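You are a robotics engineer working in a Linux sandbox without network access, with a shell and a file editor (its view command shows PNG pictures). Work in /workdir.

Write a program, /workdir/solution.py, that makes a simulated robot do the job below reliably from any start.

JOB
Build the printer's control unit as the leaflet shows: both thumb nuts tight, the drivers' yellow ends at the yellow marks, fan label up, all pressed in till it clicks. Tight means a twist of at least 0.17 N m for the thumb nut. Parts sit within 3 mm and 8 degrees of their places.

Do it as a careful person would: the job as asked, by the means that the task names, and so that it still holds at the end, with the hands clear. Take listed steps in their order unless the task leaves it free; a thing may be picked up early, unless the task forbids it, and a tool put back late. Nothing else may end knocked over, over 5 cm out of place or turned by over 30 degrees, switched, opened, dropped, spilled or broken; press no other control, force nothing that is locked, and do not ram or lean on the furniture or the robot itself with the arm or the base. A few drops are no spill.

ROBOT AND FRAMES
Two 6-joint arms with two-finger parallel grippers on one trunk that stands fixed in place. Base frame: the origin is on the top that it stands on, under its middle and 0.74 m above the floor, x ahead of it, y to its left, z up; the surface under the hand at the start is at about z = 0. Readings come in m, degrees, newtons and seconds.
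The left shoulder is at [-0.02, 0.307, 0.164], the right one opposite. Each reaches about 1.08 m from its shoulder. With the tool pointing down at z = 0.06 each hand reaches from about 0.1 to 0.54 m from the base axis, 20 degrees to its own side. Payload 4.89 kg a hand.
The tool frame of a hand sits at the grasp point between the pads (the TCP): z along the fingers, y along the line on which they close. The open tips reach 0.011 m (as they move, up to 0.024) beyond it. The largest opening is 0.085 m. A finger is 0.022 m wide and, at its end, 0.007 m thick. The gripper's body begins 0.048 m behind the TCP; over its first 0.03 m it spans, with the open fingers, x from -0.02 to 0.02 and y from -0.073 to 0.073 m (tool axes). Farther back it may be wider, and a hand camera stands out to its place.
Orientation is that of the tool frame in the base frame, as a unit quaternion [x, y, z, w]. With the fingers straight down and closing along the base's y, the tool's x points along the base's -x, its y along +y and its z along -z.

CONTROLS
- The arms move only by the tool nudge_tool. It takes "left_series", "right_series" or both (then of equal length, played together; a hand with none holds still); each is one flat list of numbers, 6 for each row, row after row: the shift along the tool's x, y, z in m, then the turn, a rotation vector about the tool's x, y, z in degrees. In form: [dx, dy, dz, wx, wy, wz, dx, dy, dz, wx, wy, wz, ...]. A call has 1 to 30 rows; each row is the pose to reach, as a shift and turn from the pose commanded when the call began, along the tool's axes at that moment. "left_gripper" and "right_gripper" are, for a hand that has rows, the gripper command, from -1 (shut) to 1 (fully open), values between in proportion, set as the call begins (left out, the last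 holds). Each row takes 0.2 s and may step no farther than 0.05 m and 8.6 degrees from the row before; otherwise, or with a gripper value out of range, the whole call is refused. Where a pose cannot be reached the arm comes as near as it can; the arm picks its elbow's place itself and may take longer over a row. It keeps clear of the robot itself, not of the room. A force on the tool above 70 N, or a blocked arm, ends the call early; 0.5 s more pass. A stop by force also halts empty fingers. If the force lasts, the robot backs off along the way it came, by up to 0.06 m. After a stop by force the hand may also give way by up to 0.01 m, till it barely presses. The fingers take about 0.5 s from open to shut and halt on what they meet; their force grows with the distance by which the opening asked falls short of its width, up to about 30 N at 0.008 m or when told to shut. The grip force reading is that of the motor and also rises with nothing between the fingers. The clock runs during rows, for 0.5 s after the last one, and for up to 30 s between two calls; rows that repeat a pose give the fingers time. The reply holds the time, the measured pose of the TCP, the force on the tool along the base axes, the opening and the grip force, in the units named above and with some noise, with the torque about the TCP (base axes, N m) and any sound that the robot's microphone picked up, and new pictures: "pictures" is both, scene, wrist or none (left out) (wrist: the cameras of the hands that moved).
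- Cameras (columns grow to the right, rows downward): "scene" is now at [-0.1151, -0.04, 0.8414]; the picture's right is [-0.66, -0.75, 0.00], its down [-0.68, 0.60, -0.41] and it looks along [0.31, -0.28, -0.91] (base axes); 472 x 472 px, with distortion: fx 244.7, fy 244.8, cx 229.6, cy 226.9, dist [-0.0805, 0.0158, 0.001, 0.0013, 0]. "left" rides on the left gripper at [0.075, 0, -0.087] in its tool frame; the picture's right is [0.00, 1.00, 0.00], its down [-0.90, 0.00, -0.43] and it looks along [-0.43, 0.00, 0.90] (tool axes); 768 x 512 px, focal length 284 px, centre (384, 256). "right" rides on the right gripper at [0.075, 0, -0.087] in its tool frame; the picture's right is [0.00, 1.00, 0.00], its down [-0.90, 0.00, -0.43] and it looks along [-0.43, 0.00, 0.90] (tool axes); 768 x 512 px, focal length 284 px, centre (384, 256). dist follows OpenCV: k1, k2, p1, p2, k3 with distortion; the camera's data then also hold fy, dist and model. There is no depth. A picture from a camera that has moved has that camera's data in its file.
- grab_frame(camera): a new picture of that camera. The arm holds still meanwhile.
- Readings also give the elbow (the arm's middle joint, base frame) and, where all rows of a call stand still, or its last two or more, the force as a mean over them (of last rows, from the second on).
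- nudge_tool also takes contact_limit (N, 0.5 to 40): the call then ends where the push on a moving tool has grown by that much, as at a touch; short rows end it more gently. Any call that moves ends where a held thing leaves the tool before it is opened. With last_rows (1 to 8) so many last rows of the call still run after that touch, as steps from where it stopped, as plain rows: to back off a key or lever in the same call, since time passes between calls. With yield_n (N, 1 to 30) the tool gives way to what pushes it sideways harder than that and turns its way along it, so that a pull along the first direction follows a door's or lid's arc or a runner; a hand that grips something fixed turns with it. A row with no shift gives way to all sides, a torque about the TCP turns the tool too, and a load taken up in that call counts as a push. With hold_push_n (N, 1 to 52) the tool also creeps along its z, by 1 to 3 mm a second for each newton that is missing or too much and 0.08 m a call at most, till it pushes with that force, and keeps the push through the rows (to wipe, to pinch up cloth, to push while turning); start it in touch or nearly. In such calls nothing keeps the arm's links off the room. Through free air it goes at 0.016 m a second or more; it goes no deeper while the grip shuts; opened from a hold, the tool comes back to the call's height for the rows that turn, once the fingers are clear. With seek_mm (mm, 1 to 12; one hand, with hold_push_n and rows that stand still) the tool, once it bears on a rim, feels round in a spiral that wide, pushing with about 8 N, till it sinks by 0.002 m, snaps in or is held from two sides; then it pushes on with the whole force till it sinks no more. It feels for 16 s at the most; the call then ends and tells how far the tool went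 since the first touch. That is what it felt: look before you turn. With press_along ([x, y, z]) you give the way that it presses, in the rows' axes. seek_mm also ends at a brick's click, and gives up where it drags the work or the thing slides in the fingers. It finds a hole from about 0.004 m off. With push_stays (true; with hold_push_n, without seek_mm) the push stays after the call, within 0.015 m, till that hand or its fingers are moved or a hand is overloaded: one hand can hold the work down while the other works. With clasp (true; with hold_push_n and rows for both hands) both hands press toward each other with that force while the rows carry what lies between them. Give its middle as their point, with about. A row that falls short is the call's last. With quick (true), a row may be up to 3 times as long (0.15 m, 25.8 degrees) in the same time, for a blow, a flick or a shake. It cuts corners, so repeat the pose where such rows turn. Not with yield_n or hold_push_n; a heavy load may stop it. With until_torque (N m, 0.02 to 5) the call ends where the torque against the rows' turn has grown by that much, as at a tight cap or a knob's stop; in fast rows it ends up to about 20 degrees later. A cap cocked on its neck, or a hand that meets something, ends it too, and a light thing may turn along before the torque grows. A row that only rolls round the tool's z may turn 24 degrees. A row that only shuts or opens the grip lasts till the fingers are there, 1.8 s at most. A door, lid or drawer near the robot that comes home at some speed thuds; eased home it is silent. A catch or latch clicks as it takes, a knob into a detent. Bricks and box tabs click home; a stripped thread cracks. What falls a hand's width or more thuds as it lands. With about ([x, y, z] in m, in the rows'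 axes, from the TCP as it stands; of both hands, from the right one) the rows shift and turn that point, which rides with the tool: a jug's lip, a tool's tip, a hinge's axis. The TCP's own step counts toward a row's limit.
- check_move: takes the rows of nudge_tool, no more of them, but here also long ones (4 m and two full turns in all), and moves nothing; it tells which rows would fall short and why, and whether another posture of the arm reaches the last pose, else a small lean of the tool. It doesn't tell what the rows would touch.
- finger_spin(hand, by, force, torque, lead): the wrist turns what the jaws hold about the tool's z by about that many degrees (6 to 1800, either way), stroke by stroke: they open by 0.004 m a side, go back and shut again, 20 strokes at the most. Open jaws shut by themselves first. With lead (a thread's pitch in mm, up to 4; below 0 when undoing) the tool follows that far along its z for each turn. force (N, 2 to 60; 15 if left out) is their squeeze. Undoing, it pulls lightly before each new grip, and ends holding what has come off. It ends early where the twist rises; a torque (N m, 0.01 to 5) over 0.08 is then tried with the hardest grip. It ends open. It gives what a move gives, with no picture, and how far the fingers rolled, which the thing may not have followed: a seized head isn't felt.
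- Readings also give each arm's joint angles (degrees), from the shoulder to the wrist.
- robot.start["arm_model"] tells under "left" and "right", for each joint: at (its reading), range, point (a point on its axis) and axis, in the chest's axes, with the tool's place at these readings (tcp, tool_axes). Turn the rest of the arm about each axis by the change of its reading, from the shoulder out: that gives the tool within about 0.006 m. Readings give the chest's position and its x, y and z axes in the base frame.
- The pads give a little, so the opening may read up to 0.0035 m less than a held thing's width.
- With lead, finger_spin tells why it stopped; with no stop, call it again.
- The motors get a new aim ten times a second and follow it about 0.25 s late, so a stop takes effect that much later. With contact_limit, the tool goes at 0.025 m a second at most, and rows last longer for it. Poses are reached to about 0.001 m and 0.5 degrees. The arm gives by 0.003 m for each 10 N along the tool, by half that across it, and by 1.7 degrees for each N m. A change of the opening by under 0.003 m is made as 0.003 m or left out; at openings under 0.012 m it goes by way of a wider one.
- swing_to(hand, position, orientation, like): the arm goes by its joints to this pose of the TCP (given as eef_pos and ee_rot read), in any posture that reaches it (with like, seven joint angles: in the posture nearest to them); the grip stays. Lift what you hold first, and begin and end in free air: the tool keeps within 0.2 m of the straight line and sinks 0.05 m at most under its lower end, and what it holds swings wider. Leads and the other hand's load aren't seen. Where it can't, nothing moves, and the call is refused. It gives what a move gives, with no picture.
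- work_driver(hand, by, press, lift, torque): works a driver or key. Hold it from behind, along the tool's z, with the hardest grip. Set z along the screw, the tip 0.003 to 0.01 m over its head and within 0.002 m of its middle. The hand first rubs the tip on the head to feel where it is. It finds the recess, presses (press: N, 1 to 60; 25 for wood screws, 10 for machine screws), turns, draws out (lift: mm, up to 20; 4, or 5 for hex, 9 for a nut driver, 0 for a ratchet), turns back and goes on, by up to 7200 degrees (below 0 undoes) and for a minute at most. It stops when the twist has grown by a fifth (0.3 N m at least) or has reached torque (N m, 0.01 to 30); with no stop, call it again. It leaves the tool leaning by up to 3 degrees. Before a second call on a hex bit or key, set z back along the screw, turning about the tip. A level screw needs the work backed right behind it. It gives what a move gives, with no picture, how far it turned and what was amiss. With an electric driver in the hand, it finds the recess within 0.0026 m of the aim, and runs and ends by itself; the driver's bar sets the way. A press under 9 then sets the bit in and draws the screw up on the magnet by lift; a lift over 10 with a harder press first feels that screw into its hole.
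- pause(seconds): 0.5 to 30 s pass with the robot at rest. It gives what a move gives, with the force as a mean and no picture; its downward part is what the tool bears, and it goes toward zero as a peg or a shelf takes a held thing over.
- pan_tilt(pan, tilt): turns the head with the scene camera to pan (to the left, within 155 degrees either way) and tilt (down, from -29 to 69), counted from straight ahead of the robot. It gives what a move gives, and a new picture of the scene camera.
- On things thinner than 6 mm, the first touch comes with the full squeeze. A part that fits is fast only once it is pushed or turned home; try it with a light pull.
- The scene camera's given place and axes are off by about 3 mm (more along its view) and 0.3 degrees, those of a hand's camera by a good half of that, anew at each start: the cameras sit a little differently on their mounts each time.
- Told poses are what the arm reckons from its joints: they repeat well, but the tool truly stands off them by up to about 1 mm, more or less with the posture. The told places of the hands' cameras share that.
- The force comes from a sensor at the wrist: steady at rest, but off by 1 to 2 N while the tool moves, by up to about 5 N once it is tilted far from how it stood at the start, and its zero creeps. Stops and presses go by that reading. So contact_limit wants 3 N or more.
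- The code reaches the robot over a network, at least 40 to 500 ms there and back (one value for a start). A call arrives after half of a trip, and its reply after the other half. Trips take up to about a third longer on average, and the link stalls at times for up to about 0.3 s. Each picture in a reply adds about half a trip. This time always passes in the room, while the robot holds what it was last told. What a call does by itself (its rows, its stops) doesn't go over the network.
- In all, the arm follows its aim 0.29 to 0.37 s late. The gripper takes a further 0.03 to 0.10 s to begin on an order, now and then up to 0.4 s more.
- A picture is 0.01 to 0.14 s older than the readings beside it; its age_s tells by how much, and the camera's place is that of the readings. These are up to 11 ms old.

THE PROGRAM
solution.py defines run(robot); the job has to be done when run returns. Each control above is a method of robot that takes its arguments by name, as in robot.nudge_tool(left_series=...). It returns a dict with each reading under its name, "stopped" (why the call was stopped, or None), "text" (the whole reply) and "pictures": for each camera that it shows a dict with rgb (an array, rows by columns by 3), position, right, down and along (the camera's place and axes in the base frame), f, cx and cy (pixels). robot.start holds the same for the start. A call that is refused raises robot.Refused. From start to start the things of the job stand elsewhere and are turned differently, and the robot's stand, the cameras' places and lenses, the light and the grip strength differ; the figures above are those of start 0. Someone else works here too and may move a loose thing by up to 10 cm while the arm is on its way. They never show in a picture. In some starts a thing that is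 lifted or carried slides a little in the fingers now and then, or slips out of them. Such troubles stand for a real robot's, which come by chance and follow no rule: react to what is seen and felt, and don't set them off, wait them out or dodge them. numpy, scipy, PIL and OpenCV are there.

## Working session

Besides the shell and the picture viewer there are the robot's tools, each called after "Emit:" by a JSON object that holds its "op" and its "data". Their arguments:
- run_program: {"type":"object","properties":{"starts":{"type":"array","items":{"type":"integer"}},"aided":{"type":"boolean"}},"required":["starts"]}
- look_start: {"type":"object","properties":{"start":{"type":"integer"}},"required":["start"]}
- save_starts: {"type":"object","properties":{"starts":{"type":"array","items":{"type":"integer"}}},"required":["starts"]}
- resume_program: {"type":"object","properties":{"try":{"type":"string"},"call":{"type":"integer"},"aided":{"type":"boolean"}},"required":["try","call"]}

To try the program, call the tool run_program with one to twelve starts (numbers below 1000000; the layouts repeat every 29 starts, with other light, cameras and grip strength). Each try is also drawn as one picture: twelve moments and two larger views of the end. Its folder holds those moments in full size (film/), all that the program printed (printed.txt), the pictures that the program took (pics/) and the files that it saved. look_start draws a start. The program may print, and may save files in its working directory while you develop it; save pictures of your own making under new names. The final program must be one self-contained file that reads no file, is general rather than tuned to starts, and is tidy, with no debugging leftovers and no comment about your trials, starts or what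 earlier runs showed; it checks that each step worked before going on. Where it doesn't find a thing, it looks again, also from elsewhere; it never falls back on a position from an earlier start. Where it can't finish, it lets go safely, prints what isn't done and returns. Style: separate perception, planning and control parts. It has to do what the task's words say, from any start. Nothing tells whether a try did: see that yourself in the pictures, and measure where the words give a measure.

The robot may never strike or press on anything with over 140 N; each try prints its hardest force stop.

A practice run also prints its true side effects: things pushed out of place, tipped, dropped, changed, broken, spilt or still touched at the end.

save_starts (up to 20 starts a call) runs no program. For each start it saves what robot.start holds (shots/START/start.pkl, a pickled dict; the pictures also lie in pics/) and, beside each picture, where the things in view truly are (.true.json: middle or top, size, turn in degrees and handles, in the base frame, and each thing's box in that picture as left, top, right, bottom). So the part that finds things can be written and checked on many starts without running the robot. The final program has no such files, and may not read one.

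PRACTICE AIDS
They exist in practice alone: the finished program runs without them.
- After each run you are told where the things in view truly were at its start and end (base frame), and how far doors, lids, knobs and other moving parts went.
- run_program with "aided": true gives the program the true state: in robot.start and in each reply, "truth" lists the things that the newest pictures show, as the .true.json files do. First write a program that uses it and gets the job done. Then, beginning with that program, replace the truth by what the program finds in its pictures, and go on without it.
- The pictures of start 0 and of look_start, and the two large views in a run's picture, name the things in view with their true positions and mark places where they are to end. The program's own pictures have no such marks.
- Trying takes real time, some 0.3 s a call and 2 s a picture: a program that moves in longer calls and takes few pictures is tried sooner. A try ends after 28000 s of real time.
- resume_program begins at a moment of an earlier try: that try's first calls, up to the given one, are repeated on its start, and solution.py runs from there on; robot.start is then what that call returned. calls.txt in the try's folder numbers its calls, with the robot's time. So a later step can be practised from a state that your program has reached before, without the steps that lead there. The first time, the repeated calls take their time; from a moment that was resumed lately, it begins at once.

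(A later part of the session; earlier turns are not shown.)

```bash
cd /workdir; cat dev/dbg.py; cat dev/lg.sh
```

```text
# development wrappers: tiles of fits and a log of what was decided
TILES=[]
def _u8(x): return (np.clip(x,0,1)*255).astype(np.uint8)
def tile(p,shape,frame,size=200,text='',margin=1.4):
    l,t,r,b=p.window(shape,frame,2,clip=False); h=min(int(max(r-l,b-t)*margin/2)+2,384); cu,cv=np.clip(((l+r)//2,(t+b)//2),0,(768,512))
    w=(cu-h,cv-h,cu+h,cv+h); f=max(1,int(np.ceil(size/(2*h))))
    M=np.array([[f,0,-w[0]*f+(f-1)/2],[0,f,-w[1]*f+(f-1)/2]],float)
    im=cv2.warpAffine(cv2.LUT(p.rgb,_u8((np.arange(256)/255)**0.7)),M,(2*h*f,2*h*f),flags=cv2.INTER_CUBIC)
    sh,_=p.draw(shape,frame,w,f); e=(sh!=np.roll(sh,1,0))|(sh!=np.roll(sh,1,1))
    im[e]=(im[e]*0.5+np.array([255,0,255])*0.5).astype(np.uint8)
    im=cv2.resize(im,(size,size),interpolation=cv2.INTER_AREA)
    cv2.putText(im,text,(2,11),0,0.38,(255,255,0),1); return im
def keep(name,im):
    TILES.append(1); cv2.imwrite(f'T{G.n:04d}_{len(TILES):03d}_{name}.jpg',im[...,::-1],[cv2.IMWRITE_JPEG_QUALITY,93])
def rel(a,b):
    d=inverse(a)@b; return f'{np.round(d[:3,3]*1e3,1)} {np.round(Rotation.from_matrix(d[:3,:3]).as_rotvec(degrees=True),1)}'
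def note(*a): log(f'[{G.n} {G.clock:.0f}s]',*a)

def meta(tag,picture,**k):
    with open('meta.pkl','ab') as f: pickle.dump(dict(tag=tag,n=G.n,eye=picture.eye,usable=cv2.imencode('.png',np.uint8(picture.usable))[1].tobytes(),cast=picture.balance.cast,truth=G.truth,**k),f)
def wrap_method(cls,name):
    def deco(f):
        old=getattr(cls,name); setattr(cls,name,lambda self,*a,**k: f(old,self,*a,**k))
    return deco
def near_truth(c,r=0.012):
    T=[t for t in (G.truth or []) if np.linalg.norm(np.array(t['centre'][:2])-c[:2])<r]
    return [(t['name'],np.round((np.array(t['centre'])-c)*1e3,1).tolist(),t.get('tilt')) for t in T]
@wrap_method(Arm,'picture')
def _(old,self):
    p=old(self); meta('pic',p,hand=self.name,tool=self.tool,gap=self.gap); return p
@wrap_method(Thing,'relocate')
def _(old,self,colourings,reach,trust):
    before=self.frame; s=old(self,colourings,reach,trust); kind=self.kind
    t=f'{kind.name[:6]} L{s.likeness:.2f} A{s.agreement:.2f} B{s.bareness:.2f}'; c=apply(s.frame,kind.shape.centre)
    note('see' if trust else 'examine',t,'OK' if s.is_convincing else 'NO',np.round(c,4),np.round(s.frame[2,:3],2),rel(before,kind.nearest_twin(s.frame,before)),near_truth(c))
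    meta('see',colourings[-1].picture,kind=kind.name,before=before,frame=s.frame,raised=self.raised,views=len(colourings))
    keep('see',tile(colourings[-1].picture,kind.shape,s.frame,200,f'{G.n} '+t)); return s
_fih=fit_in_hand
def fit_in_hand(kind,picture,tool,guess,up):
    f=_fih(kind,picture,tool,guess,up); g=guess if f is None else f; l=Overlay(picture,kind.marks,tool@g).likeness()
    note('inhand',kind.name,'NONE' if f is None else '',round(l,2),rel(np.eye(4),pose(g[:3,3]-guess[:3,3],g[:3,:3]@guess[:3,:3].T)))
    meta('hand',picture,kind=kind.name,tool=tool,expected=guess,up=up,frame=f)
    keep('hand',tile(picture,kind.shape,tool@g,200,f'{G.n} {l:.2f}')); return f
@wrap_method(Thing,'refit')
def _(old,self,picture,offset):
    before=self.frame; t=time.time(); ok=old(self,picture,offset); l=Overlay(picture,self.kind.marks,self.frame).likeness(); B=offset
    note('refit',self.kind.name,ok,round(l,2),rel(before@B,self.frame@B),'z',round(self.frame[2,3]*1e3,1),f'{time.time()-t:.1f}s')
    meta('refit',picture,kind=self.kind.name,before=before,frame=self.frame,done=len(CELL.scene.done),steps=[ALL.index(s) for s in CELL.scene.done],offset=offset)
    keep('unit',tile(picture,self.kind.marks,self.frame,500,f'{G.n} {l:.2f}',1.0)); return ok
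def dump(planner):
    sc=CELL.scene; th=planner.thing
    pickle.dump(dict(clutter=sc.clutter,unit=sc.unit.frame,done=len(sc.done),kind=th.kind.name,thing=th.frame,raised=th.raised,seats=planner.seats,loose=[(t.kind.name,t.frame) for t in sc.loose if t is not th],joints=[a.joints for a in CELL.arms]),open(f'state{G.n}.pkl','wb'))
@wrap_method(TransferPlanner,'next_transfer')
def _(old,self,shunned=()):
    t=time.time(); tr=old(self,shunned)
    if tr is None: note('NOPLAN',self.kind.name,self.thing.centre,f'{time.time()-t:.1f}s'); dump(self)
    else: note('plan',self.kind.name,tr.arm.name,'final' if tr.final else 'table','ROUGH'*tr.grasp.rough,'lean',round(lean_of(self.thing.frame@tr.grasp.frame)/DEG),round(lean_of(tr.target@tr.grasp.frame)/DEG),'w',round(tr.grasp.width*1e3,1),'area',round(tr.grasp.area*1e6),tr.target[:2,3],f'{time.time()-t:.1f}s')
    return tr
@wrap_method(Cell,'pick')
def _(old,self,planner,transfer):
    ok=old(self,planner,transfer); note('picked' if ok else 'REPLAN',transfer.arm.gap); return ok
@wrap_method(Cell,'survey')
def _(old,self):
    global CELL
    CELL=self; t=time.time(); old(self); note('survey',self.scene.unit.frame[:3,3],round(yaw_of(self.scene.unit.frame)/DEG),[t.kind.name for t in self.scene.loose],f'{time.time()-t:.0f}s')
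@wrap_method(Cell,'let_go')
def _(old,self,room):
    h=self.hold; note('let_go',h.kind.name,'foot z',round(apply(h.arm.tool@h.frame,h.kind.shape.vertices)[:,2].min()*1e3,1),'F',h.arm.force); old(self,room)
@wrap_method(Cell,'bear_on')
def _(old,self,step):
    arm,tool=old(self,step); note('bear',step.kind.name,arm.name,None if tool is None else round((arm.tool[2,3]-tool[2,3])*1e3,1),'gap',arm.gap); return arm,tool
@wrap_method(Hold,'feed')
def _(old,self,seat,short):
    self.seat=seat; n=G.n; ok=old(self,seat,short); note('feed',self.kind.name,ok,'short',round(short*1e3,1),'calls',G.n-n,rel(seat,self.arm.tool@self.frame),'tool',np.round(inverse(self.arm.tool)[:3,:3]@((self.arm.tool@self.frame)[:3,3]-seat[:3,3])*(1e3,1e3,0),1)); return ok
@wrap_method(Hold,'feel_round')
def _(old,self):
    rim=self.arm.tool; n=G.n; h=self.height_over(self.seat); ok=old(self); a=rim[:3,1]; d=self.arm.tool[:3,3]-rim[:3,3]
    note('feel',self.kind.name,ok,'rim',round(h*1e3,1),'probes',G.n-n,'moved',np.round(np.array([d@np.cross(UP,a),d@a,d[2]])*1e3,1),'F',self.arm.force); return ok
@wrap_method(Hold,'is_walled')
def _(old,self):
    h=self.height_over(self.seat); ok=old(self); note('walled',ok,round(h*1e3,1)); return ok
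@wrap_method(Arm,'press')
def _(old,self,forces):
    z=self.tool; n=G.n; old(self,forces); note('press',forces,'calls',G.n-n-1,'click',self.clicked,'moved',np.round((self.tool-z)[:3,3]*1e3,1),'gap',self.gap)
@wrap_method(Arm,'spin')
def _(old,self,*a):
    z=self.tool; n=G.n; ok=old(self,*a); note('spin',ok,'calls',G.n-n,'moved',np.round((self.tool-z)[:3,3]*1e3,1),self.reply['stopped']); return ok
@wrap_method(Task,'carry_out')
def _(old,self):
    note('=====',self.kind.name,f'wall {time.time()-G.t0:.0f} cpu {time.process_time():.0f} mem {mem()}'); ok=old(self); note('result',ok); return ok
_T=Trouble.__init__
def _ti(self,*a): _T(self,*a); note('TROUBLE',*a,[f.name for f in traceback.extract_stack()[-7:-1] if f.name not in('_','<lambda>')])
Trouble.__init__=_ti
def guard(robot,calls,wall):
    global G
    G=Guard(robot,calls,wall); return G
_run=run
#!/bin/bash
grep -v '^  File\|^    \|^Traceback\|^<run_path\|^$\|\] unit True\|\] rose [a-z]* joints allow[^|]*$' /workdir/runs/$1/log.txt | sed 's/stopped in row \([0-9]*\) ([a-z]* hand): the force on the tool changed.*/TOUCH/; s/[a-z]* joints allow a turn about the tool.s z of: \[[^]]*\] *|* *//; s/  */ /g; s/\[ /[/g; s/ \]/]/g' | cut -c1-${2:-200}
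```

```bash
cd /workdir; ls runs | tail -12; grep -h walled runs/018_*/log.txt | head -30; dev/lg.sh 018_start131 170 | grep -n -B8 -A10 "walled False" | head -90
```

```text
016_start4
017_start4
018_start120
018_start129
018_start130
018_start131
018_start132
018_start133
018_start134
018_start136
018_start137
018_start138
[25 104s] walled True 1.5
[60 192s] walled False 4.6
[122 360s] walled False 4.8
[25 104s] walled True 1.1
[72 234s] walled True 0.8
[150 436s] walled False 1.8
[157 448s] walled False -0.3
[191 513s] walled False 1.5
[203 532s] walled False -2.3
[421 1096s] walled False -1.4
[274 785s] walled False -8.5
74-[136 399s] let_go driver foot z 0.2 F [0.9 0.5 -0.3]
75-[138 402s] plan driver left final lean 0 0 w 12.0 area 154 [0.2733 -0.1293] 0.1s
76-[140 412s] see driver L0.83 A0.18 B0.99 OK [0.3641 -0.3492 0.0118] [0. 0. 1.] [0.8 -1.8 0.] [0. 0. -0.1] [('stepper driver', [-0.1, 0.2, 0.3], 0)]
77-[144 421s] picked 0.0122
78-[145 425s] inhand driver 0.76 [-1.7 -1.4 -0.4] [-0. -8.4 -0.]
79-[145 425s] refit chassis True 0.61 [0.5 -0.8 0.] [0. 0. -0.1] z 0.0 1.0s
80-[146 429s] inhand driver 0.7 [0.1 -0.5 0.] [-0. 0. -0.]
81-[146 429s] refit chassis True 0.66 [-0.6 0.3 0.] [0. 0. 0.] z 0.0 0.6s
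82:[150 436s] walled False 1.8
83-[154 444s] feel driver True rim 1.6 probes 4 moved [-0. 0.7 -1.9] F [0.1 -0.4 0.1]
84:[157 448s] walled False -0.3
85-[186 504s] feel driver False rim -0.1 probes 29 moved [0.5 0.2 1.5] F [-0.6 -0.9 -0.4]
86-[186 504s] feed driver False short 0.0 calls 39 [1.2 0.8 1.4] [0. 0.4 -0.] tool [1. 1.2 -0.]
87-[187 504s] inhand driver 0.7 [-0.5 -0.1 -0.] [0. -0. -0.]
88-[187 504s] refit chassis True 0.67 [-1.6 -0.3 -0.] [0. 0. 0.1] z 0.0 2.7s
89:[191 513s] walled False 1.5
90-[195 521s] feel driver True rim 1.7 probes 4 moved [0. 0.3 -1.9] F [-0.2 -0.4 -0.2]
91-[196 522s] feed driver True short 0.0 calls 8 [1.1 0.1 -0.7] [-0.2 -0. -0.1] tool [0. 1.1 0.]
92-[201 530s] press [14, 24, 34, 44] calls 4 click False moved [1.3 0.3 -1.6] gap 0.0122
93:[203 532s] walled False -2.3
94-[203 532s] TROUBLE the driver is not in its opening ['carry_out', 'move_on', 'seat_part']
95-[204 536s] inhand driver 0.78 [-0.1 0.2 -0.] [-0. 0. 0.]
96-[206 542s] let_go driver foot z -0.1 F [0. 0.2 -0.2]
97-[222 592s] refit chassis True 0.73 [0.6 -1.5 -0.3] [0. 0. -0.] z 0.0 1.0s
98-[222 592s] survey [0.2436 -0.1421 0.] -54 ['fan bridge', 'fuse stand'] 49s
99-[223 597s] examine driver L0.92 A0.41 B0.98 OK [0.363 -0.3495 0.0118] [0. 0. 1.] [-1.3 1.5 -0.] [0. 0. 1.4] [('stepper driver', [1.0, -0.5, 0.3], 0)]
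100-[223 597s] plan driver left final lean 0 0 w 12.0 area 154 [0.2709 -0.1271] 0.3s
101-[225 609s] see driver L0.85 A0.09 B1.00 OK [0.365 -0.3495 0.0118] [0. 0. 1.] [-0. -1.9 0.] [0. 0. -0.3] [('stepper driver', [-1.0, -0.5, 0.3], 0)]
102-[229 617s] picked 0.0122
103-[230 621s] inhand driver 0.57 [-0.2 0.8 6.8] [-0. 0. 0.]
--
158-[397 1048s] picked 0.0186
159-[398 1051s] inhand radio 0.56 [1.2 -0.1 0.] [-0. 0. 0.]
160-[398 1051s] refit chassis True 0.58 [0.8 -0.1 0.] [0. 0. 0.2] z 0.0 1.0s
161-[399 1055s] inhand radio 0.54 [1.9 0.3 0.2] [-0. 0. 0.]
162-[399 1055s] refit chassis True 0.51 [0.1 -0.2 -0.] [0. 0. -0.1] z -0.0 1.2s
163-[413 1084s] feel radio True rim 7.2 probes 12 moved [-3. 0.8 -2.3] F [-0.3 0. -0.2]
164-[414 1086s] feed radio True short 0.0 calls 14 [2.1 1. 0.4] [-0.1 -0.1 -0.1] tool [-2.1 1. -0.]
165-[419 1093s] press [14, 24, 34, 44] calls 4 click False moved [-0.7 0.3 -1.8] gap 0.0186
166:[421 1096s] walled False -1.4
167-[421 1096s] TROUBLE the radio is not in its opening ['carry_out', 'move_on', 'seat_part']
168-[421 1096s] result False
169-[422 1099s] inhand radio 0.69 [-1.2 -0.2 -0.2] [-0. -0. 0.]
170-[424 1105s] let_go radio foot z -1.6 F [0. 0.3 0.4]
```

```bash
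cd /workdir; python dev/cl.py 018_start131 147 158; python dev/cl.py 018_start131 188 204; grep -n -i "snap" runs/018_start131/calls.log | head; cat dev/cl.py
```

```text
147 {left: 3 rows [-0.0003, -0.0001, 0.0053, 0.07, 0.14, 0.03], contact_limit: 8} -> [0.2728, -0.1322, 0.0652] F [0.0, -0.8, 0.1] g 0.0122
148 {left: 12 rows [-0.002, 0.0, 0.014, 0.0, 0.0, 0.0], contact_limit: 4} -> [0.2731, -0.1319, 0.0552] F [-0.4, -0.8, 0.8] g 0.0122 stopped in row 12 (left hand): the force on the tool changed by as much as was asked; the commanded pose now lies on the row's line, as far along as t
149 {left: 2 rows [-0.0, 0.002, 0.0, 0.0, 0.0, 0.0]} -> [0.2749, -0.1331, 0.0553] F [-0.7, 0.0, -0.3] g 0.0122
150 {left: 1 rows [0.0, -0.002, 0.0, 0.0, 0.0, 0.0]} -> [0.2737, -0.1319, 0.055] F [-0.7, -1.0, -0.2] g 0.0122
151 {left: 6 rows [-0.0008, 0.0002, 0.0022, 0.0, 0.0, 0.0]} -> [0.2728, -0.1318, 0.0552] F [-1.2, 1.3, 5.5] g 0.0122
152 {left: 6 rows [0.0014, 0.0, 0.0002, 0.0, 0.0, 0.0]} -> [0.274, -0.1313, 0.0553] F [-1.1, 1.3, 4.8] g 0.0122
153 {left: 6 rows [-0.0007, -0.0007, -0.0001, 0.0, 0.0, 0.0]} -> [0.2731, -0.1314, 0.0553] F [-1.2, 0.9, 5.1] g 0.0122
154 {left: 6 rows [-0.0, 0.0014, 0.0, 0.0, 0.0, 0.0]} -> [0.2741, -0.1325, 0.0531] F [0.1, -0.4, 0.1] g 0.0122
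155 {left: 2 rows [-0.0003, 0.0, 0.0019, 0.0, 0.0, 0.0], contact_limit: 4} -> [0.2741, -0.1325, 0.0531] F [-0.3, -0.7, 0.5] g 0.0122 stopped in row 2 (left hand): the force on the tool changed by as much as was asked; the commanded pose now lies on the row's line, as far along as th
156 {left: 2 rows [0.0, 0.002, 0.0, 0.0, 0.0, 0.0]} -> [0.275, -0.1339, 0.0531] F [-0.8, -0.5, 0.0] g 0.0122
157 {left: 1 rows [0.0, -0.002, 0.0, 0.0, 0.0, 0.0]} -> [0.274, -0.1325, 0.0533] F [-0.9, -0.8, -0.3] g 0.0122
158 {left: 6 rows [-0.001, -0.0, 0.002, 0.0, 0.0, 0.0]} -> [0.273, -0.1325, 0.0529] F [-0.6, 1.0, 6.1] g 0.0122
188 {left: 4 rows [0.001, -0.0029, -0.0097, -0.33, -0.00, -0.15], contact_limit: 8} -> [0.2725, -0.1298, 0.0648] F [0.2, -0.4, -0.7] g 0.0122
189 {left: 12 rows [-0.0019, -0.0, 0.0138, 0.0, 0.0, 0.0], contact_limit: 4} -> [0.2726, -0.1303, 0.0549] F [-0.6, -0.5, 0.4] g 0.0122 stopped in row 11 (left hand): the force on the tool changed by as much as was asked; the commanded pose now lies on the row's line, as far along as t
190 {left: 2 rows [0.0, 0.002, 0.0, 0.0, 0.0, 0.0]} -> [0.2734, -0.1316, 0.055] F [-0.8, 0.6, -0.3] g 0.0122
191 {left: 1 rows [0.0, -0.002, 0.0, 0.0, 0.0, 0.0]} -> [0.273, -0.1309, 0.0551] F [0.3, -2.3, -1.2] g 0.0122
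192 {left: 6 rows [-0.001, 0.0004, 0.002, -0.06, 0.03, -0.05]} -> [0.2721, -0.131, 0.0551] F [-0.9, 1.1, 4.5] g 0.0122
193 {left: 6 rows [0.0014, 0.0, 0.0002, 0.0, 0.0, 0.0]} -> [0.2733, -0.1304, 0.055] F [-0.8, 0.7, 4.6] g 0.0122
194 {left: 6 rows [-0.0007, -0.0007, -0.0001, 0.0, 0.0, 0.0]} -> [0.272, -0.1307, 0.055] F [-1.6, -2.4, 3.8] g 0.0122
195 {left: 6 rows [0.0, 0.0014, 0.0, 0.0, 0.0, 0.0]} -> [0.2732, -0.1311, 0.0532] F [-0.2, -0.4, -0.2] g 0.0122
196 {left: 2 rows [-0.0003, -0.0, 0.002, 0.0, 0.0, 0.0], contact_limit: 4} -> [0.2732, -0.1311, 0.0527] F [-0.9, -0.3, -0.1] g 0.0122 stopped in row 2 (left hand): the force on the tool changed by as much as was asked; the commanded pose now lies on the row's line, as far along as th
197 {left: 4 rows [-0.0004, -0.0, 0.0052, 0.0, 0.0, 0.0]} -> [0.2732, -0.1312, 0.0527] F [-2.0, 3.7, 11.7] g 0.0122
198 {left: 3 rows [-0.0003, 0.0001, 0.003, -0.07, -0.14, -0.00]} -> [0.2733, -0.1312, 0.0527] F [-2.7, 5.7, 18.9] g 0.0122
199 {left: 3 rows [-0.0001, 0.0001, 0.003, 0.0, 0.0, 0.0]} -> [0.2741, -0.1308, 0.0516] F [-3.0, 7.0, 24.1] g 0.0122
200 {left: 4 rows [0.0005, 0.0001, 0.0042, 0.0, 0.0, 0.0]} -> [0.2746, -0.1306, 0.0511] F [-3.5, 7.7, 32.5] g 0.0122
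201 {left: 4 rows [0.0015, 0.0001, -0.0135, -0.03, -0.25, -0.00]} -> [0.2745, -0.1308, 0.0511] F [-0.7, -0.4, 0.9] g 0.0122
202 {left: 2 rows [-0.0, 0.002, -0.0, 0.0, 0.0, 0.0]} -> [0.2752, -0.1317, 0.0509] F [-1.5, -0.2, 0.4] g 0.0122
203 {left: 1 rows [0.0, -0.002, 0.0, 0.0, 0.0, 0.0]} -> [0.2744, -0.1307, 0.051] F [-1.0, -0.3, -0.8] g 0.0122
204 {left: 17 rows [-0.0537, 0.2278, -0.047, 9.54, -3.09, -143.63], quick: True, pictures: wrist} -> [0.3603, -0.3494, 0.0916] F [-1.1, 0.3, -1.3] g 0.0122
1110:    heard: snap
1682:    heard: snap
3476:    heard: snap
import sys,re
# cl.py run lo hi : compact call log
t=open(f'/workdir/runs/{sys.argv[1]}/calls.log').read(); lo,hi=int(sys.argv[2]),int(sys.argv[3])
for b in re.split(r'^#',t,flags=re.M)[1:]:
    n=int(b.split()[0])
    if lo<=n<=hi:
        L=b.split('\n'); h='left' if "'left" in L[0] else 'right'; D={}; X=[]
        for l in L[1:]:
            k,_,v=l.strip().partition(': ')
            if k.startswith(('left_','right_','clock')): D[k]=v
            elif l.strip() and 'joints allow' not in l: X.append(l.strip()[:150])
        a=re.sub(r" wall.*|nudge_tool |'|_series","",L[0])
        a=re.sub(r'(-?\d+\.\d\d)\d+(?=(, -?[\d.]+){0,2}\])',r'\1',a)
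        print(a[:125],'->',D.get(h+'_eef_pos'),'F',D.get(h+'_ft_force'),'g',D.get(h+'_finger_gap'),*X)
```

```bash
cd /workdir; dev/lg.sh 018_start131 170 | sed -n '40,75p;103,125p'; python dev/cl.py 018_start131 228 238 | cut -c1-170; ls runs/018_start131/T01[4-9]* runs/018_start131/T02[0-3]*; cat dev/tiles.py
```

```text
[77 240s] ===== driver wall 306 cpu 51 mem 163
[78 246s] examine driver L0.69 A0.63 B1.00 OK [0.4065 -0.3619 0.0073] [0.99 0. -0.12] [0.3 -0.6 2.4] [1.3 0. -0.2] [('stepper driver', [0.5, 0.9, -0.3], 97)]
[78 246s] plan driver left table ROUGH lean 18 18 w 25.4 area 240 [0.3669 -0.3261] 0.4s
[79 249s] see driver L0.74 A0.59 B1.00 OK [0.4065 -0.3621 0.0073] [0.99 0. -0.12] [0. -0.3 0.2] [-0.7 0. 0.1] [('stepper driver', [0.5, 1.1, -0.3], 97)]
[83 257s] picked 0.0232
[84 259s] inhand driver 0.77 [0.2 0.3 0.1] [-0. -0. -0.]
[86 265s] let_go driver foot z 0.1 F [-0.3 0.2 2.3]
[88 268s] plan driver right table lean 62 35 w 20.7 area 26 [0.3663 -0.338] 2.1s
[91 280s] see driver L0.82 A0.35 B1.00 OK [0.3655 -0.3372 0.0073] [0.99 0. -0.12] [-0.1 1.4 -0.5] [2.5 0. -0.3] [('stepper driver', [0.5, -0.8, -0.3], 97)]
[95 288s] picked 0.0209
[96 292s] inhand driver 0.74 [-0.5 -1.3 -0.4] [-0. 0. -0.]
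[98 298s] let_go driver foot z 0.2 F [0.8 0.5 -0.4]
[100 300s] plan driver left final lean 0 0 w 12.0 area 154 [0.2384 -0.0816] 0.9s
[102 311s] see driver L0.82 A0.13 B0.99 OK [0.368 -0.3375 0.0118] [0. 0. 1.] [0.5 -1.6 0.] [0. 0. -0.4] [('stepper driver', [0.0, -0.5, 0.3], 0)]
[106 320s] picked 0.0122
[107 324s] inhand driver 0.68 [0.1 0.8 -0.] [0. -0. 0.]
[107 324s] refit chassis True 0.62 [0.1 -0.1 -0.] [0. 0. -0.1] z 0.0 0.6s
[108 327s] inhand driver 0.78 [0. 0.8 0.] [-0. 0. 0.]
[108 327s] refit chassis True 0.53 [-0. 0.4 0.] [0. 0. -0.] z 0.0 3.3s
[110 333s] feed driver True short 0.0 calls 1 [-0.2 0.5 1.7] [0.2 -0. -0.3] tool [0.5 -0.2 -0.]
[113 337s] press [14, 24, 34, 44] calls 2 click True moved [-0.6 -0.5 -1.1] gap 0.0122
[113 337s] let_go driver foot z 18.1 F [0. 3.1 1.]
[115 340s] result True
[115 340s] ===== driver wall 403 cpu 64 mem 163
[116 344s] examine driver L0.73 A0.60 B1.00 OK [0.2842 -0.3674 0.0073] [0.99 0. -0.12] [0.1 -1.7 0.8] [1.9 0. -0.2] [('stepper driver', [0.8, 1.4, -0.3], 97)]
[116 344s] plan driver left table lean 0 0 w 20.7 area 52 [0.3623 -0.3381] 0.6s
[118 351s] see driver L0.86 A0.41 B0.99 OK [0.2847 -0.3662 0.0073] [0.99 0. -0.12] [-0.1 1.1 -0.6] [-0.4 0. 0.] [('stepper driver', [0.3, 0.2, -0.3], 97)]
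[122 359s] picked 0.0205
[123 363s] inhand driver 0.71 [-0.1 0.5 0.1] [0. 0. -0.]
[125 368s] let_go driver foot z -0.5 F [-0.1 -0.2 0.5]
[127 371s] plan driver right table lean 62 35 w 20.7 area 26 [0.3623 -0.35] 0.6s
[129 382s] see driver L0.93 A0.30 B1.00 OK [0.362 -0.349 0.0073] [0.99 -0. -0.12] [-0.1 0.2 -0.7] [-0.7 0. 0.1] [('stepper driver', [1.0, -1.0, -0.3], 97)]
[133 390s] picked 0.0205
[134 394s] inhand driver 0.77 [-0.5 -1. -0.6] [0. -0. 0.]
[136 399s] let_go driver foot z 0.2 F [0.9 0.5 -0.3]
[138 402s] plan driver left final lean 0 0 w 12.0 area 154 [0.2733 -0.1293] 0.1s
[230 621s] inhand driver 0.57 [-0.2 0.8 6.8] [-0. 0. 0.]
[230 621s] refit chassis True 0.62 [2. -0.1 0.] [0. 0. -0.1] z 0.0 0.6s
[231 624s] inhand driver 0.48 [-0.8 0. -0.1] [-0. -0. -0.]
[231 624s] refit chassis True 0.62 [-0.2 0.2 0.] [0. 0. -0.] z 0.0 1.7s
[233 630s] feed driver True short 0.0 calls 1 [0.5 -0.7 -2.1] [-0.5 -0.3 -0.2] tool [-0.7 0.5 0.]
[236 635s] press [14, 24, 34, 44] calls 2 click True moved [-0.2 0. -4.3] gap 0.0122
[236 635s] let_go driver foot z 11.1 F [-0.8 0.3 -0.6]
[238 638s] result True
[238 638s] ===== radio wall 760 cpu 93 mem 163
[239 643s] examine radio L0.83 A0.61 B0.94 OK [0.552 0.1374 0.0093] [0. 0.98 -0.17] [-2.6 -0.2 -1.1] [0. 1.4 -0.2] [('radio module', [-0.0, 0.6, -0.3], 100)]
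[239 643s] plan radio left table lean 0 0 w 24.0 area 84 [0.3524 -0.0342] 2.8s
[240 650s] see radio L0.82 A0.74 B0.96 OK [0.5528 0.1386 0.0093] [0. 0.98 -0.17] [1.4 0. 0.2] [-0. 0.3 -0.] [('radio module', [-0.8, -0.6, -0.3], 100)]
[244 659s] picked 0.0243
[245 662s] inhand radio 0.81 [-0.5 0.2 -0.1] [0. -0. -0.]
[247 667s] let_go radio foot z 0.1 F [-0.6 0.3 -0.4]
[249 670s] plan radio left table lean 44 56 w 16.6 area 52 [0.366 -0.042] 1.4s
[251 675s] see radio L0.90 A0.60 B0.99 OK [0.3681 -0.0419 0.0093] [0. 0.98 -0.17] [1.2 -0.2 -1.1] [0. -0. 0.] [('radio module', [-0.1, -0.1, -0.3], 100)]
[255 683s] picked 0.0167
[256 686s] inhand radio 0.79 [-0.2 0. 0.] [-0. 0. -0.]
[258 692s] let_go radio foot z 0.5 F [2.8 0.7 4.7]
[260 695s] plan radio left final lean 0 0 w 16.4 area 130 [0.2443 -0.1463] 0.3s
[262 700s] see radio L0.51 A0.30 B1.00 NO [0.3654 -0.0418 0.0188] [0. 0. 1.] [-0.2 0.6 0.] [0. 0. -0.] [('radio module', [-0.4, -0.2, 0.3], 0)]
[263 702s] examine radio L0.62 A0.68 B1.00 OK [0.3658 -0.0415 0.0188] [0. 0. 1.] [0.3 0.5 0.] [0. 0. 0.] [('radio module', [-0.8, -0.5, 0.3], 0)]
228 {left: 1 rows [0.0, 0.0, 0.0, 0.0, 0.0, 0.0], left_gripper: -1.0} -> [0.3627, -0.3496, 0.037] F [0.0, 0.0, -0.1] g 0.0122
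229 {left: 3 rows [-0.0, 0.0, -0.02, 0.0, 0.0, 0.0]} -> [0.3628, -0.3495, 0.0558] F [-0.8, 0.3, -1.8] g 0.0122
230 {left: 16 rows [0.0939, 0.2222, -0.036, 0.44, -0.04, 142.77], quick: True, pictures: wrist} -> [0.273, -0.1261, 0.0918] F [0.0, -0.2, -1.6] g 0.0122
231 {left: 4 rows [0.0002, 0.001, 0.0136, -0.10, 0.03, 0.15], contact_limit: 8, pictures: wrist} -> [0.2731, -0.1259, 0.0783] F [-0.8, 0.1, -1.1] g 0.0122
232 {left: 3 rows [0.001, 0.0002, 0.0057, -0.10, 0.03, 0.14], contact_limit: 8} -> [0.2742, -0.1258, 0.0731] F [-1.0, -0.1, -1.1] g 0.0122
233 {left: 12 rows [0.0001, -0.0, 0.0141, 0.0, 0.0, 0.0], contact_limit: 4} -> [0.2742, -0.1263, 0.0591] F [-0.3, -0.5, -0.8] g 0.0122
234 {left: 4 rows [-0.0001, 0.0002, 0.005, -0.06, -0.11, 0.04]} -> [0.2744, -0.1263, 0.0559] F [-1.6, 1.5, 4.1] g 0.0122
235 {left: 5 rows [0.0002, 0.0001, 0.0062, 0.00, 0.00, 0.14]} -> [0.2741, -0.1263, 0.0548] F [-4.6, 5.2, 16.2] g 0.0122 heard: snap
236 {left: 2 rows [-0.0003, -0.0002, -0.0071, 0.10, 0.03, -0.14]} -> [0.274, -0.1263, 0.0548] F [-0.8, 0.3, -0.6] g 0.0122
237 {left: 1 rows [0.0, 0.0, 0.0, 0.0, 0.0, 0.0], left_gripper: -0.5952941176470589} -> [0.2741, -0.1263, 0.0548] F [-1.0, 0.6, -0.8] g 0.0167
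238 {left: 4 rows [0.0, 0.0, -0.03, 0.0, 0.0, 0.0]} -> [0.2742, -0.126, 0.085] F [-0.2, 0.2, -1.7] g 0.0167
runs/018_start131/T0140_032_see.jpg
runs/018_start131/T0145_033_hand.jpg
runs/018_start131/T0145_034_unit.jpg
runs/018_start131/T0146_035_hand.jpg
runs/018_start131/T0146_036_unit.jpg
runs/018_start131/T0187_037_hand.jpg
runs/018_start131/T0187_038_unit.jpg
runs/018_start131/T0204_039_hand.jpg
runs/018_start131/T0222_040_unit.jpg
runs/018_start131/T0223_041_see.jpg
runs/018_start131/T0225_042_see.jpg
runs/018_start131/T0230_043_hand.jpg
runs/018_start131/T0230_044_unit.jpg
runs/018_start131/T0231_045_hand.jpg
runs/018_start131/T0231_046_unit.jpg
runs/018_start131/T0239_047_see.jpg
import sys,cv2,glob,numpy as np
# tiles.py run lo hi [pattern] [size] [cols]
r,lo,hi=sys.argv[1],int(sys.argv[2]),int(sys.argv[3]); pat=sys.argv[4] if len(sys.argv)>4 else ''; size=int(sys.argv[5]) if len(sys.argv)>5 else 200; n=int(sys.argv[6]) if len(sys.argv)>6 else 6
fs=[f for f in sorted(glob.glob(f'/workdir/runs/{r}/T*.jpg')) if lo<=int(f.split('/')[-1][1:5])<=hi and any(p in f.split('/')[-1] for p in pat.split(','))]
ims=[cv2.resize(cv2.imread(f),(size,size),interpolation=cv2.INTER_AREA) for f in fs]
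while len(ims)%n: ims.append(np.zeros_like(ims[0]))
cv2.imwrite('/workdir/v/a.png',np.vstack([np.hstack(ims[i:i+n]) for i in range(0,len(ims),n)]))
```

```bash
cd /workdir; python dev/tiles.py 018_start131 145 231 hand 300 3; cp v/a.png v/b.png; python dev/tiles.py 018_start131 146 204 unit 600 2
```

```text
(no output)
```

View /workdir/v/b.png

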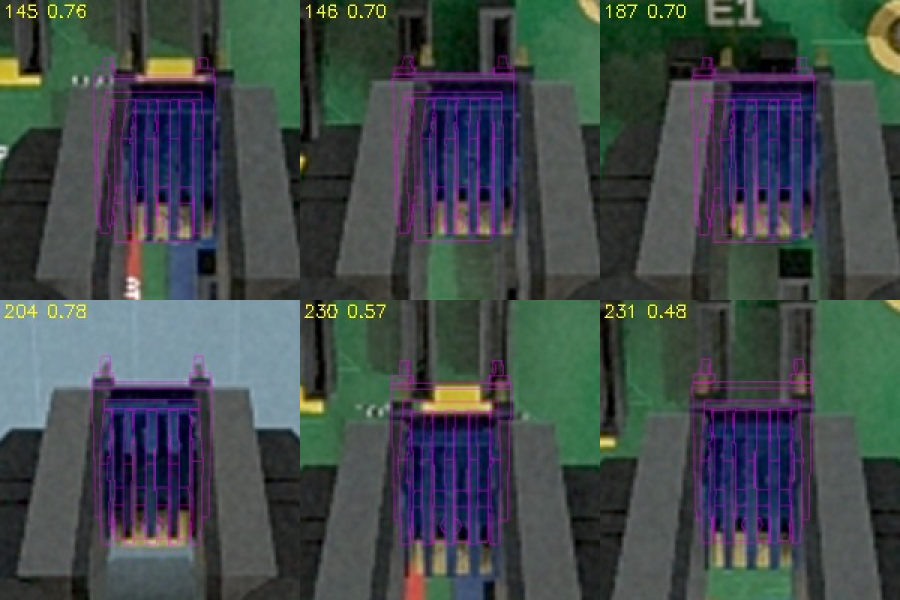

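View /workdir/v/a.png

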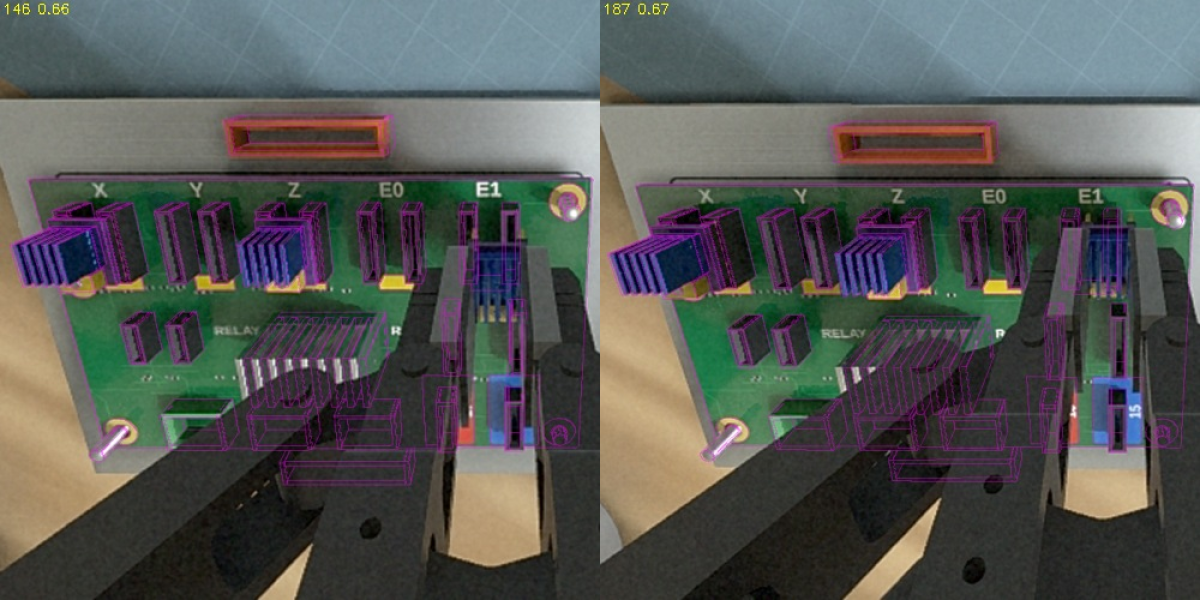

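```bash
cd /workdir; cat src/30_fit.py src/32_camera.py; cat dev/t72.py; cat dev/rp.py
```

```text
# =============================================================================
# Perception: pictures, drawing shapes into them and fitting their poses
# =============================================================================

class Picture:
    """A pinhole picture with the pose of its camera (x right, y down, z along)."""

    def __init__(self, rgb, eye, focal, centre, usable=None):
        self.rgb, self.eye, self.focal, self.centre = rgb, eye, focal, np.asarray(centre, float)
        self.usable = np.ones(rgb.shape[:2], bool) if usable is None else usable
        self.size, self.balance = np.array(rgb.shape[1::-1]), None

    @classmethod
    def from_reply(cls, data):
        rgb, focal, centre = np.asarray(data['rgb']), data['f'], (data['cx'], data['cy'])
        usable = None
        if data.get('dist') is not None:
            lens = np.array([[focal, 0, centre[0]], [0, data.get('fy', focal), centre[1]], [0, 0, 1]])
            ideal = np.array([[focal, 0, centre[0]], [0, focal, centre[1]], [0, 0, 1]])
            u, v = cv2.initUndistortRectifyMap(lens, np.asarray(data['dist'], float), None, ideal,
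                                               rgb.shape[1::-1], cv2.CV_32FC1)
            usable = (u >= 0) & (v >= 0) & (u <= rgb.shape[1] - 1) & (v <= rgb.shape[0] - 1)
            rgb = cv2.remap(rgb, u, v, cv2.INTER_CUBIC, borderMode=cv2.BORDER_REPLICATE)
        eye = pose(data['position'], axes_from(data['along'], np.asarray(data['down'], float)))
        return cls(rgb, eye, focal, np.array(centre) - 0.5, usable)

    def reduced(self, factor):
        if factor == 1:
            return self
        size = self.size // factor
        cut = np.s_[:size[1] * factor, :size[0] * factor]
        rgb = cv2.resize(self.rgb[cut], size, interpolation=cv2.INTER_AREA)
        usable = cv2.resize(self.usable[cut] * np.uint8(255), size, interpolation=cv2.INTER_AREA)
        return Picture(rgb, self.eye, self.focal / factor, (self.centre + 0.5) / factor - 0.5, usable == 255)

    def project(self, points):
        local = apply(inverse(self.eye), points)
        return self.centre + self.focal * local[..., :2] / np.maximum(local[..., 2:], 5 * MM)

    def rays(self, pixels):
        local = (np.asarray(pixels) - self.centre) / self.focal
        return np.concatenate([local, np.ones_like(local[..., :1])], -1) @ self.eye[:3, :3].T

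    def on_level(self, pixels, z):
        """The points at height z that these pixels show."""
        rays = self.rays(pixels)
        return self.eye[:3, 3] + rays * (z - self.eye[2, 3]) / np.minimum(rays[..., 2:], -1e-3)

    def shows(self, points):
        pixels = np.round(self.project(points)).astype(int)
        inside = np.all((pixels >= 0) & (pixels < self.size), -1)
        pixels = np.clip(pixels, 0, self.size - 1)
        return inside & self.usable[pixels[..., 1], pixels[..., 0]]

    def window(self, shape, frame, margin, clip=True):
        """Left, top, right and bottom of the pixels round a shape."""
        pixels = self.project(apply(frame, shape.vertices))
        low = np.floor(pixels.min(0)).astype(int) - margin
        high = np.ceil(pixels.max(0)).astype(int) + margin + 1
        if clip:
            low, high = np.clip(low, 0, self.size), np.clip(high, 0, self.size)
        return (*low, *high)

    def draw(self, shape, frame, window, fine=1):
        """Shade numbers and inverse depths of a shape, with fine x fine samples a pixel."""
        left, top, right, bottom = window
        size = np.array([right - left, bottom - top]) * fine
        shades, nearness = np.zeros(size[::-1], np.uint16), np.zeros(size[::-1], np.float32)
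        local = inverse(self.eye) @ frame
        points, normals = apply(local, shape.vertices), shape.normals @ local[:3, :3].T
        offsets = np.sum(normals * apply(local, shape.anchors), 1)
        focal, centre = self.focal * fine, (self.centre - (left, top) + 0.5) * fine - 0.5
        near = 1 / np.maximum(points[:, 2], 5 * MM)
        pixels = centre + focal * points[:, :2] * near[:, None]
        columns = ((np.arange(size[0]) - centre[0]) / focal).astype(np.float32)
        rows = ((np.arange(size[1]) - centre[1]) / focal).astype(np.float32)[:, None]
        shown = np.flatnonzero(offsets < -1e-4)
        corners = pixels[shape.faces[shown]]
        low, high = np.maximum(corners.min(1), 0).astype(int), np.minimum(corners.max(1) + 2, size).astype(int)
        faces = zip(np.int32(np.round((corners - low[:, None]) * 16)), low.tolist(), high.tolist(),
                    (normals[shown] / offsets[shown, None]).tolist(), near[shape.faces[shown]].max(1).tolist(),
                    shape.shade_of[shown])
        for outline, (u0, v0), (u1, v1), (a, b, c), nearest, shade in faces:
            if u1 > u0 and v1 > v0:
                plane = np.minimum(a * columns[u0:u1] + (b * rows[v0:v1] + c), nearest)
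                plane *= cv2.fillConvexPoly(np.zeros(plane.shape, np.uint8), outline, 1, shift=4)
                so_far = nearness[v0:v1, u0:u1]
                shades[v0:v1, u0:u1][plane > so_far] = shade
                np.maximum(so_far, plane, out=so_far)
        return shades, nearness

    def covered_by(self, shape, frame, margin):
        """The pixels that show a shape or lie within a margin of it."""
        shades, _ = self.draw(shape, frame, (0, 0, *self.size))
        return cv2.dilate(shades, disc(margin)) > 0

    def only(self, pixels):
        picture = Picture(self.rgb, self.eye, self.focal, self.centre, self.usable & pixels)
        picture.balance = self.balance
        return picture

    def without(self, shape, frame):
        return self.only(~self.covered_by(shape, frame, 4))

    def within(self, shape, frame, margin):
        """The picture with all left out that isn't a margin (m) inside of a shape's outline."""
        width = int(margin * self.focal / (self.eye[2, 3] - apply(frame, shape.centre)[2]))
        return self.only(cv2.erode(np.uint8(self.covered_by(shape, frame, 0)), disc(width)) > 0)

    def behind(self, spheres):
        """The pixels in which spheres, given as rows of (x, y, z, radius), hide what lies on the table."""
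        rays = self.rays(np.moveaxis(np.indices(self.size // 4), 0, -1) * 4 + 1.5)
        rays /= np.linalg.norm(rays, axis=2, keepdims=True)
        hidden = np.zeros(rays.shape[:2], bool)
        for offset, radius in zip(spheres[:, :3] - self.eye[:3, 3], spheres[:, 3]):
            along = rays @ offset
            inside = along ** 2 - offset @ offset + radius ** 2
            entry = self.eye[2, 3] + rays[..., 2] * (along - np.sqrt(np.abs(inside)))
            hidden |= (along > 0) & (inside > 0) & (entry > 25 * MM)
        return cv2.resize(np.uint8(hidden.T), self.size, interpolation=cv2.INTER_NEAREST) > 0


def blur(image, sigma):
    return cv2.GaussianBlur(image, (0, 0), sigma, borderType=cv2.BORDER_REPLICATE)


def local_mean(image, weight, sigma):
    return blur(image * weight[..., None], sigma) / (blur(weight, sigma)[..., None] + 1e-12)


class Overlay:
    """A shape drawn over a picture, each shade in the colour that the picture has there."""
    FINE, SOFTNESS, DETAIL = 3, 1.05, 3.0

    def __init__(self, picture, shape, frame):
        self.picture, self.shape = picture, shape
        self.window = left, top, right, bottom = picture.window(shape, frame, 9)
        self.empty = min(right - left, bottom - top) < 12
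        if self.empty:
            return
        self.seen = blur(picture.rgb[top:bottom, left:right] / np.float32(255), 0.6)
        self.usable = picture.usable[top:bottom, left:right].astype(np.float32)
        fine, nearness = picture.draw(shape, frame, self.window, self.FINE)
        middle = np.s_[self.FINE // 2::self.FINE, self.FINE // 2::self.FINE]
        self.shades = fine[middle]
        self.nearness = cv2.dilate(np.ascontiguousarray(nearness[middle]), np.ones((5, 5)))
        self.active = (self.nearness > 0) & (self.usable > 0)
        self.empty = self.active.sum() < 30
        if self.empty:
            return
        outside = self.usable * (self.nearness == 0)
        self.ground = local_mean(self.seen, outside + np.float32(1e-4) * self.usable, 2.5)
        self.colours = np.zeros((len(shape.materials), 3), np.float32)
        self.colours += self._shade_means(self.seen)
        for _ in range(2):
            self.colours = np.clip(self.colours + self._shade_means(self.seen - self.paint(fine)), 0, 1)
        self.painted = self.paint(fine)
        self.residual = self.detail(self.seen - self.painted)[self.active]

    def _shade_means(self, image):
        shades, weight, count = self.shades.ravel(), self.usable.ravel(), len(self.colours)
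        sums = [np.bincount(shades, image[..., i].ravel() * weight, count) for i in range(3)]
        area = np.bincount(shades, weight, count)
        fallback = image[self.active].mean(0)
        return ((np.column_stack(sums) + 0.01 * fallback) / (area[:, None] + 0.01)).astype(np.float32)

    def paint(self, fine):
        table = np.zeros((len(self.colours), 4), np.float32)
        table[1:, :3], table[0, 3] = self.colours[1:], 1
        layers = cv2.resize(np.take(table, fine, 0), self.seen.shape[1::-1], interpolation=cv2.INTER_AREA)
        layers = blur(layers, self.SOFTNESS)
        return layers[..., :3] + layers[..., 3:] * self.ground

    def detail(self, image):
        return image - local_mean(image, self.usable + np.float32(1e-4), self.DETAIL)

    def likeness(self):
        """How well the drawn edges match those in the picture, from -1 to 1."""
        if self.empty:
            return 0.0
        seen, painted = self.detail(self.seen)[self.active], self.detail(self.painted)[self.active]
        return float(np.sum(seen * painted) / np.sqrt(np.sum(seen ** 2) * np.sum(painted ** 2) + 1e-12))

    def slopes(self, twists, centre):
        """How the drawing changes under each of these twists of the shape."""
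        rows, columns = np.nonzero(self.active)
        pixels = np.column_stack([columns + self.window[0], rows + self.window[1]])
        points = self.picture.eye[:3, 3] + self.picture.rays(pixels) / self.nearness[self.active][:, None]
        along_u = cv2.Sobel(self.painted, -1, 1, 0, ksize=1, scale=0.5)[self.active]
        along_v = cv2.Sobel(self.painted, -1, 0, 1, ksize=1, scale=0.5)[self.active]
        change, out = np.zeros_like(self.seen), []
        for twist in twists:
            moved = points + 1e-5 * (twist[:3] + np.cross(twist[3:], points - centre))
            flow = (self.picture.project(moved) - pixels) / 1e-5
            change[self.active] = -along_u * flow[:, :1] - along_v * flow[:, 1:]
            out.append(self.detail(change)[self.active].ravel())
        return np.column_stack(out).astype(float)

    def weights(self):
        size = np.sum(self.residual ** 2, 1)
        scale = max(2.5 * np.mean(size), 1e-5)
        return np.repeat(1 / (scale + size), 3)


def freedoms(rotation, shifts, turns):
    """Twists along and about three axes, each as large as is to be expected (mm, degrees)."""
    twists = np.zeros((6, 6))
    twists[:3, :3] = (rotation * shifts).T * MM
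    twists[3:, 3:] = (rotation * turns).T * DEG
    return twists[np.any(twists, 1)]


ON_TABLE = freedoms(np.eye(3), (8, 8, 0), (0, 0, 12))
ON_SUPPORT = freedoms(np.eye(3), (8, 8, 1.5), (0, 0, 12))


def likeness_of(shape, pictures, frame):
    return np.mean([Overlay(picture, shape, frame).likeness() for picture in pictures])


def fit_pose(shape, pictures, guess, twists, reductions=(2, 1), rounds=6):
    """Move a shape along the given twists till its edges lie on those in the pictures.

    Returns the pose and its likeness.
    """
    centre, amounts, frame, overlays = apply(guess, shape.centre), np.zeros(len(twists)), guess, []
    for factor in reductions:
        views = [picture.reduced(factor) for picture in pictures]
        if factor == 1 < reductions[0] and likeness_of(shape, views, guess) > likeness_of(shape, views, frame):
            amounts, frame = np.zeros(len(twists)), guess
        for _ in range(rounds):
            overlays = [Overlay(view, shape, frame) for view in views]
            normal, pull, sweep = np.eye(len(twists)), -amounts, 0.0
            for overlay in overlays:
                if not overlay.empty:
                    slopes = overlay.slopes(twists, centre)
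                    weighted = slopes.T * overlay.weights() / 4
                    normal, pull = normal + weighted @ slopes, pull + weighted @ overlay.residual.ravel()
            step = 1.3 * np.linalg.solve(normal, pull)
            amounts = amounts + step
            before, frame = frame, twisted(guess, amounts @ twists, centre)
            for view in views:
                moves = view.project(apply(frame, shape.vertices)) - view.project(apply(before, shape.vertices))
                sweep = max(sweep, np.abs(moves).max())
            if sweep < 0.08:
                break
    return frame, float(np.mean([overlay.likeness() for overlay in overlays]))


def disc(radius):
    return cv2.getStructuringElement(cv2.MORPH_ELLIPSE, (2 * radius + 1, 2 * radius + 1))


class HandCamera:
    """Where a hand camera truly sits on its gripper, as told by the pads in its picture."""

    def __init__(self, picture, tool, gap):
        self.balance, told_mount = WhiteBalance(), inverse(tool) @ picture.eye
        picture.usable = ~picture.covered_by(linkage_shape(gap), tool @ SIDEWAYS, 0)
        twists = freedoms(tool[:3, :3], (2, 2, 2), (0, 0, 0))
        pads, self.likeness = fit_pose(pads_shape(gap), [picture], tool @ FACE_ON, twists, (3, 2, 1))
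        self.error = inverse(picture.eye) @ (tool @ FACE_ON) @ inverse(pads) @ picture.eye
        self.mount = told_mount @ self.error

    def corrected(self, picture, tool, gap, spheres):
        """The picture with its camera's true place, and with the gripper and these spheres left out."""
        picture.eye = picture.eye @ self.error
        picture.usable = ~(picture.covered_by(linkage_shape(gap), tool @ SIDEWAYS, 4)
                           | picture.covered_by(pads_shape(gap), tool @ FACE_ON, 2) | picture.behind(spheres))
        picture.balance = self.balance
        self.balance.learn(picture)
        return picture
exec(open('/workdir/dev/rp.py').read())
ims=[]
for r in RUNS(sys.argv[1]):
    for m in metas(r):
        if m['tag']=='hand' and (len(sys.argv)<3 or m['kind'] in sys.argv[2].split(',')):
            k=KINDS[m['kind']]; p=pic(m); e=m['expected']; f=fit_in_hand(k,p,m['tool'],e,m['up']); g=e if f is None else f
            l=Overlay(p,k.marks,m['tool']@g).likeness()
            if f is None or distance(f,e)>1.3*MM or angle_between(f,e)>0.002 or l<0.62:
                print(r[-3:],m['n'],m['kind'],'NONE' if f is None else '',round(l,2),rel(np.eye(4),pose(g[:3,3]-e[:3,3],g[:3,:3]@e[:3,:3].T)))
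                ims.append(tile(p,k.shape,m['tool']@g,190,f"{r[-3:]} {m['n']} {l:.2f}"))
sheet(ims[:40],8)
# replay of the pictures of a run
exec(open('/workdir/dev/lib.py').read())
KINDS['fuse stand']=STAND
def metas(run):
    out=[]
    with open(f'/workdir/runs/{run}/meta.pkl','rb') as f:
        while True:
            try: out.append(pickle.load(f))
            except EOFError: break
    hand={m['n']:m['hand'] for m in out if m['tag']=='pic'}
    files=sorted((f[:-5] for f in glob.glob(f'/workdir/runs/{run}/pics/*.json') if not f.split('/')[-1].startswith('000')),key=lambda f:int(f.split('/')[-1].split('_')[0])); base={}; i=0
    for m in out:
        if m['tag']=='pic' and m['n'] not in base:
            j=i
            while j<len(files) and np.linalg.norm(np.array(json.load(open(files[j]+'.json'))['position'])-m['eye'][:3,3])>0.005: j+=1
            if j<len(files): base[m['n']]=files[j]; i=j+1
    for m in out: m['run']=run; m['hand']=hand.get(m['n']); m['file']=base.get(m['n'])
    out=[m for m in out if m['file']]
    return out
class _B: pass
def pic(m):
    base=m['file']
    d=json.load(open(base+'.json')); rgb=cv2.imread(base+'.png')[...,::-1].copy()
    p=Picture(rgb,m['eye'],d['f'],np.array((d['cx'],d['cy']))-0.5,cv2.imdecode(np.frombuffer(m['usable'],np.uint8),0)>0)
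    p.balance=_B(); p.balance.cast=m['cast']; return p
def sheet(ims,n,name='a'):
    ims=list(ims)
    while len(ims)%n: ims.append(np.zeros_like(ims[0]))
    cv2.imwrite(f'/workdir/v/{name}.png',np.vstack([np.hstack(ims[i:i+n]) for i in range(0,len(ims),n)])[...,::-1])
def rel(a,b):
    d=inverse(a)@b; return f'{np.round(d[:3,3]*1e3,1)} {np.round(Rotation.from_matrix(d[:3,:3]).as_rotvec(degrees=True),1)}'
RUNS=lambda n: sorted(os.path.basename(r) for r in glob.glob(f'/workdir/runs/{n}_start*'))
```

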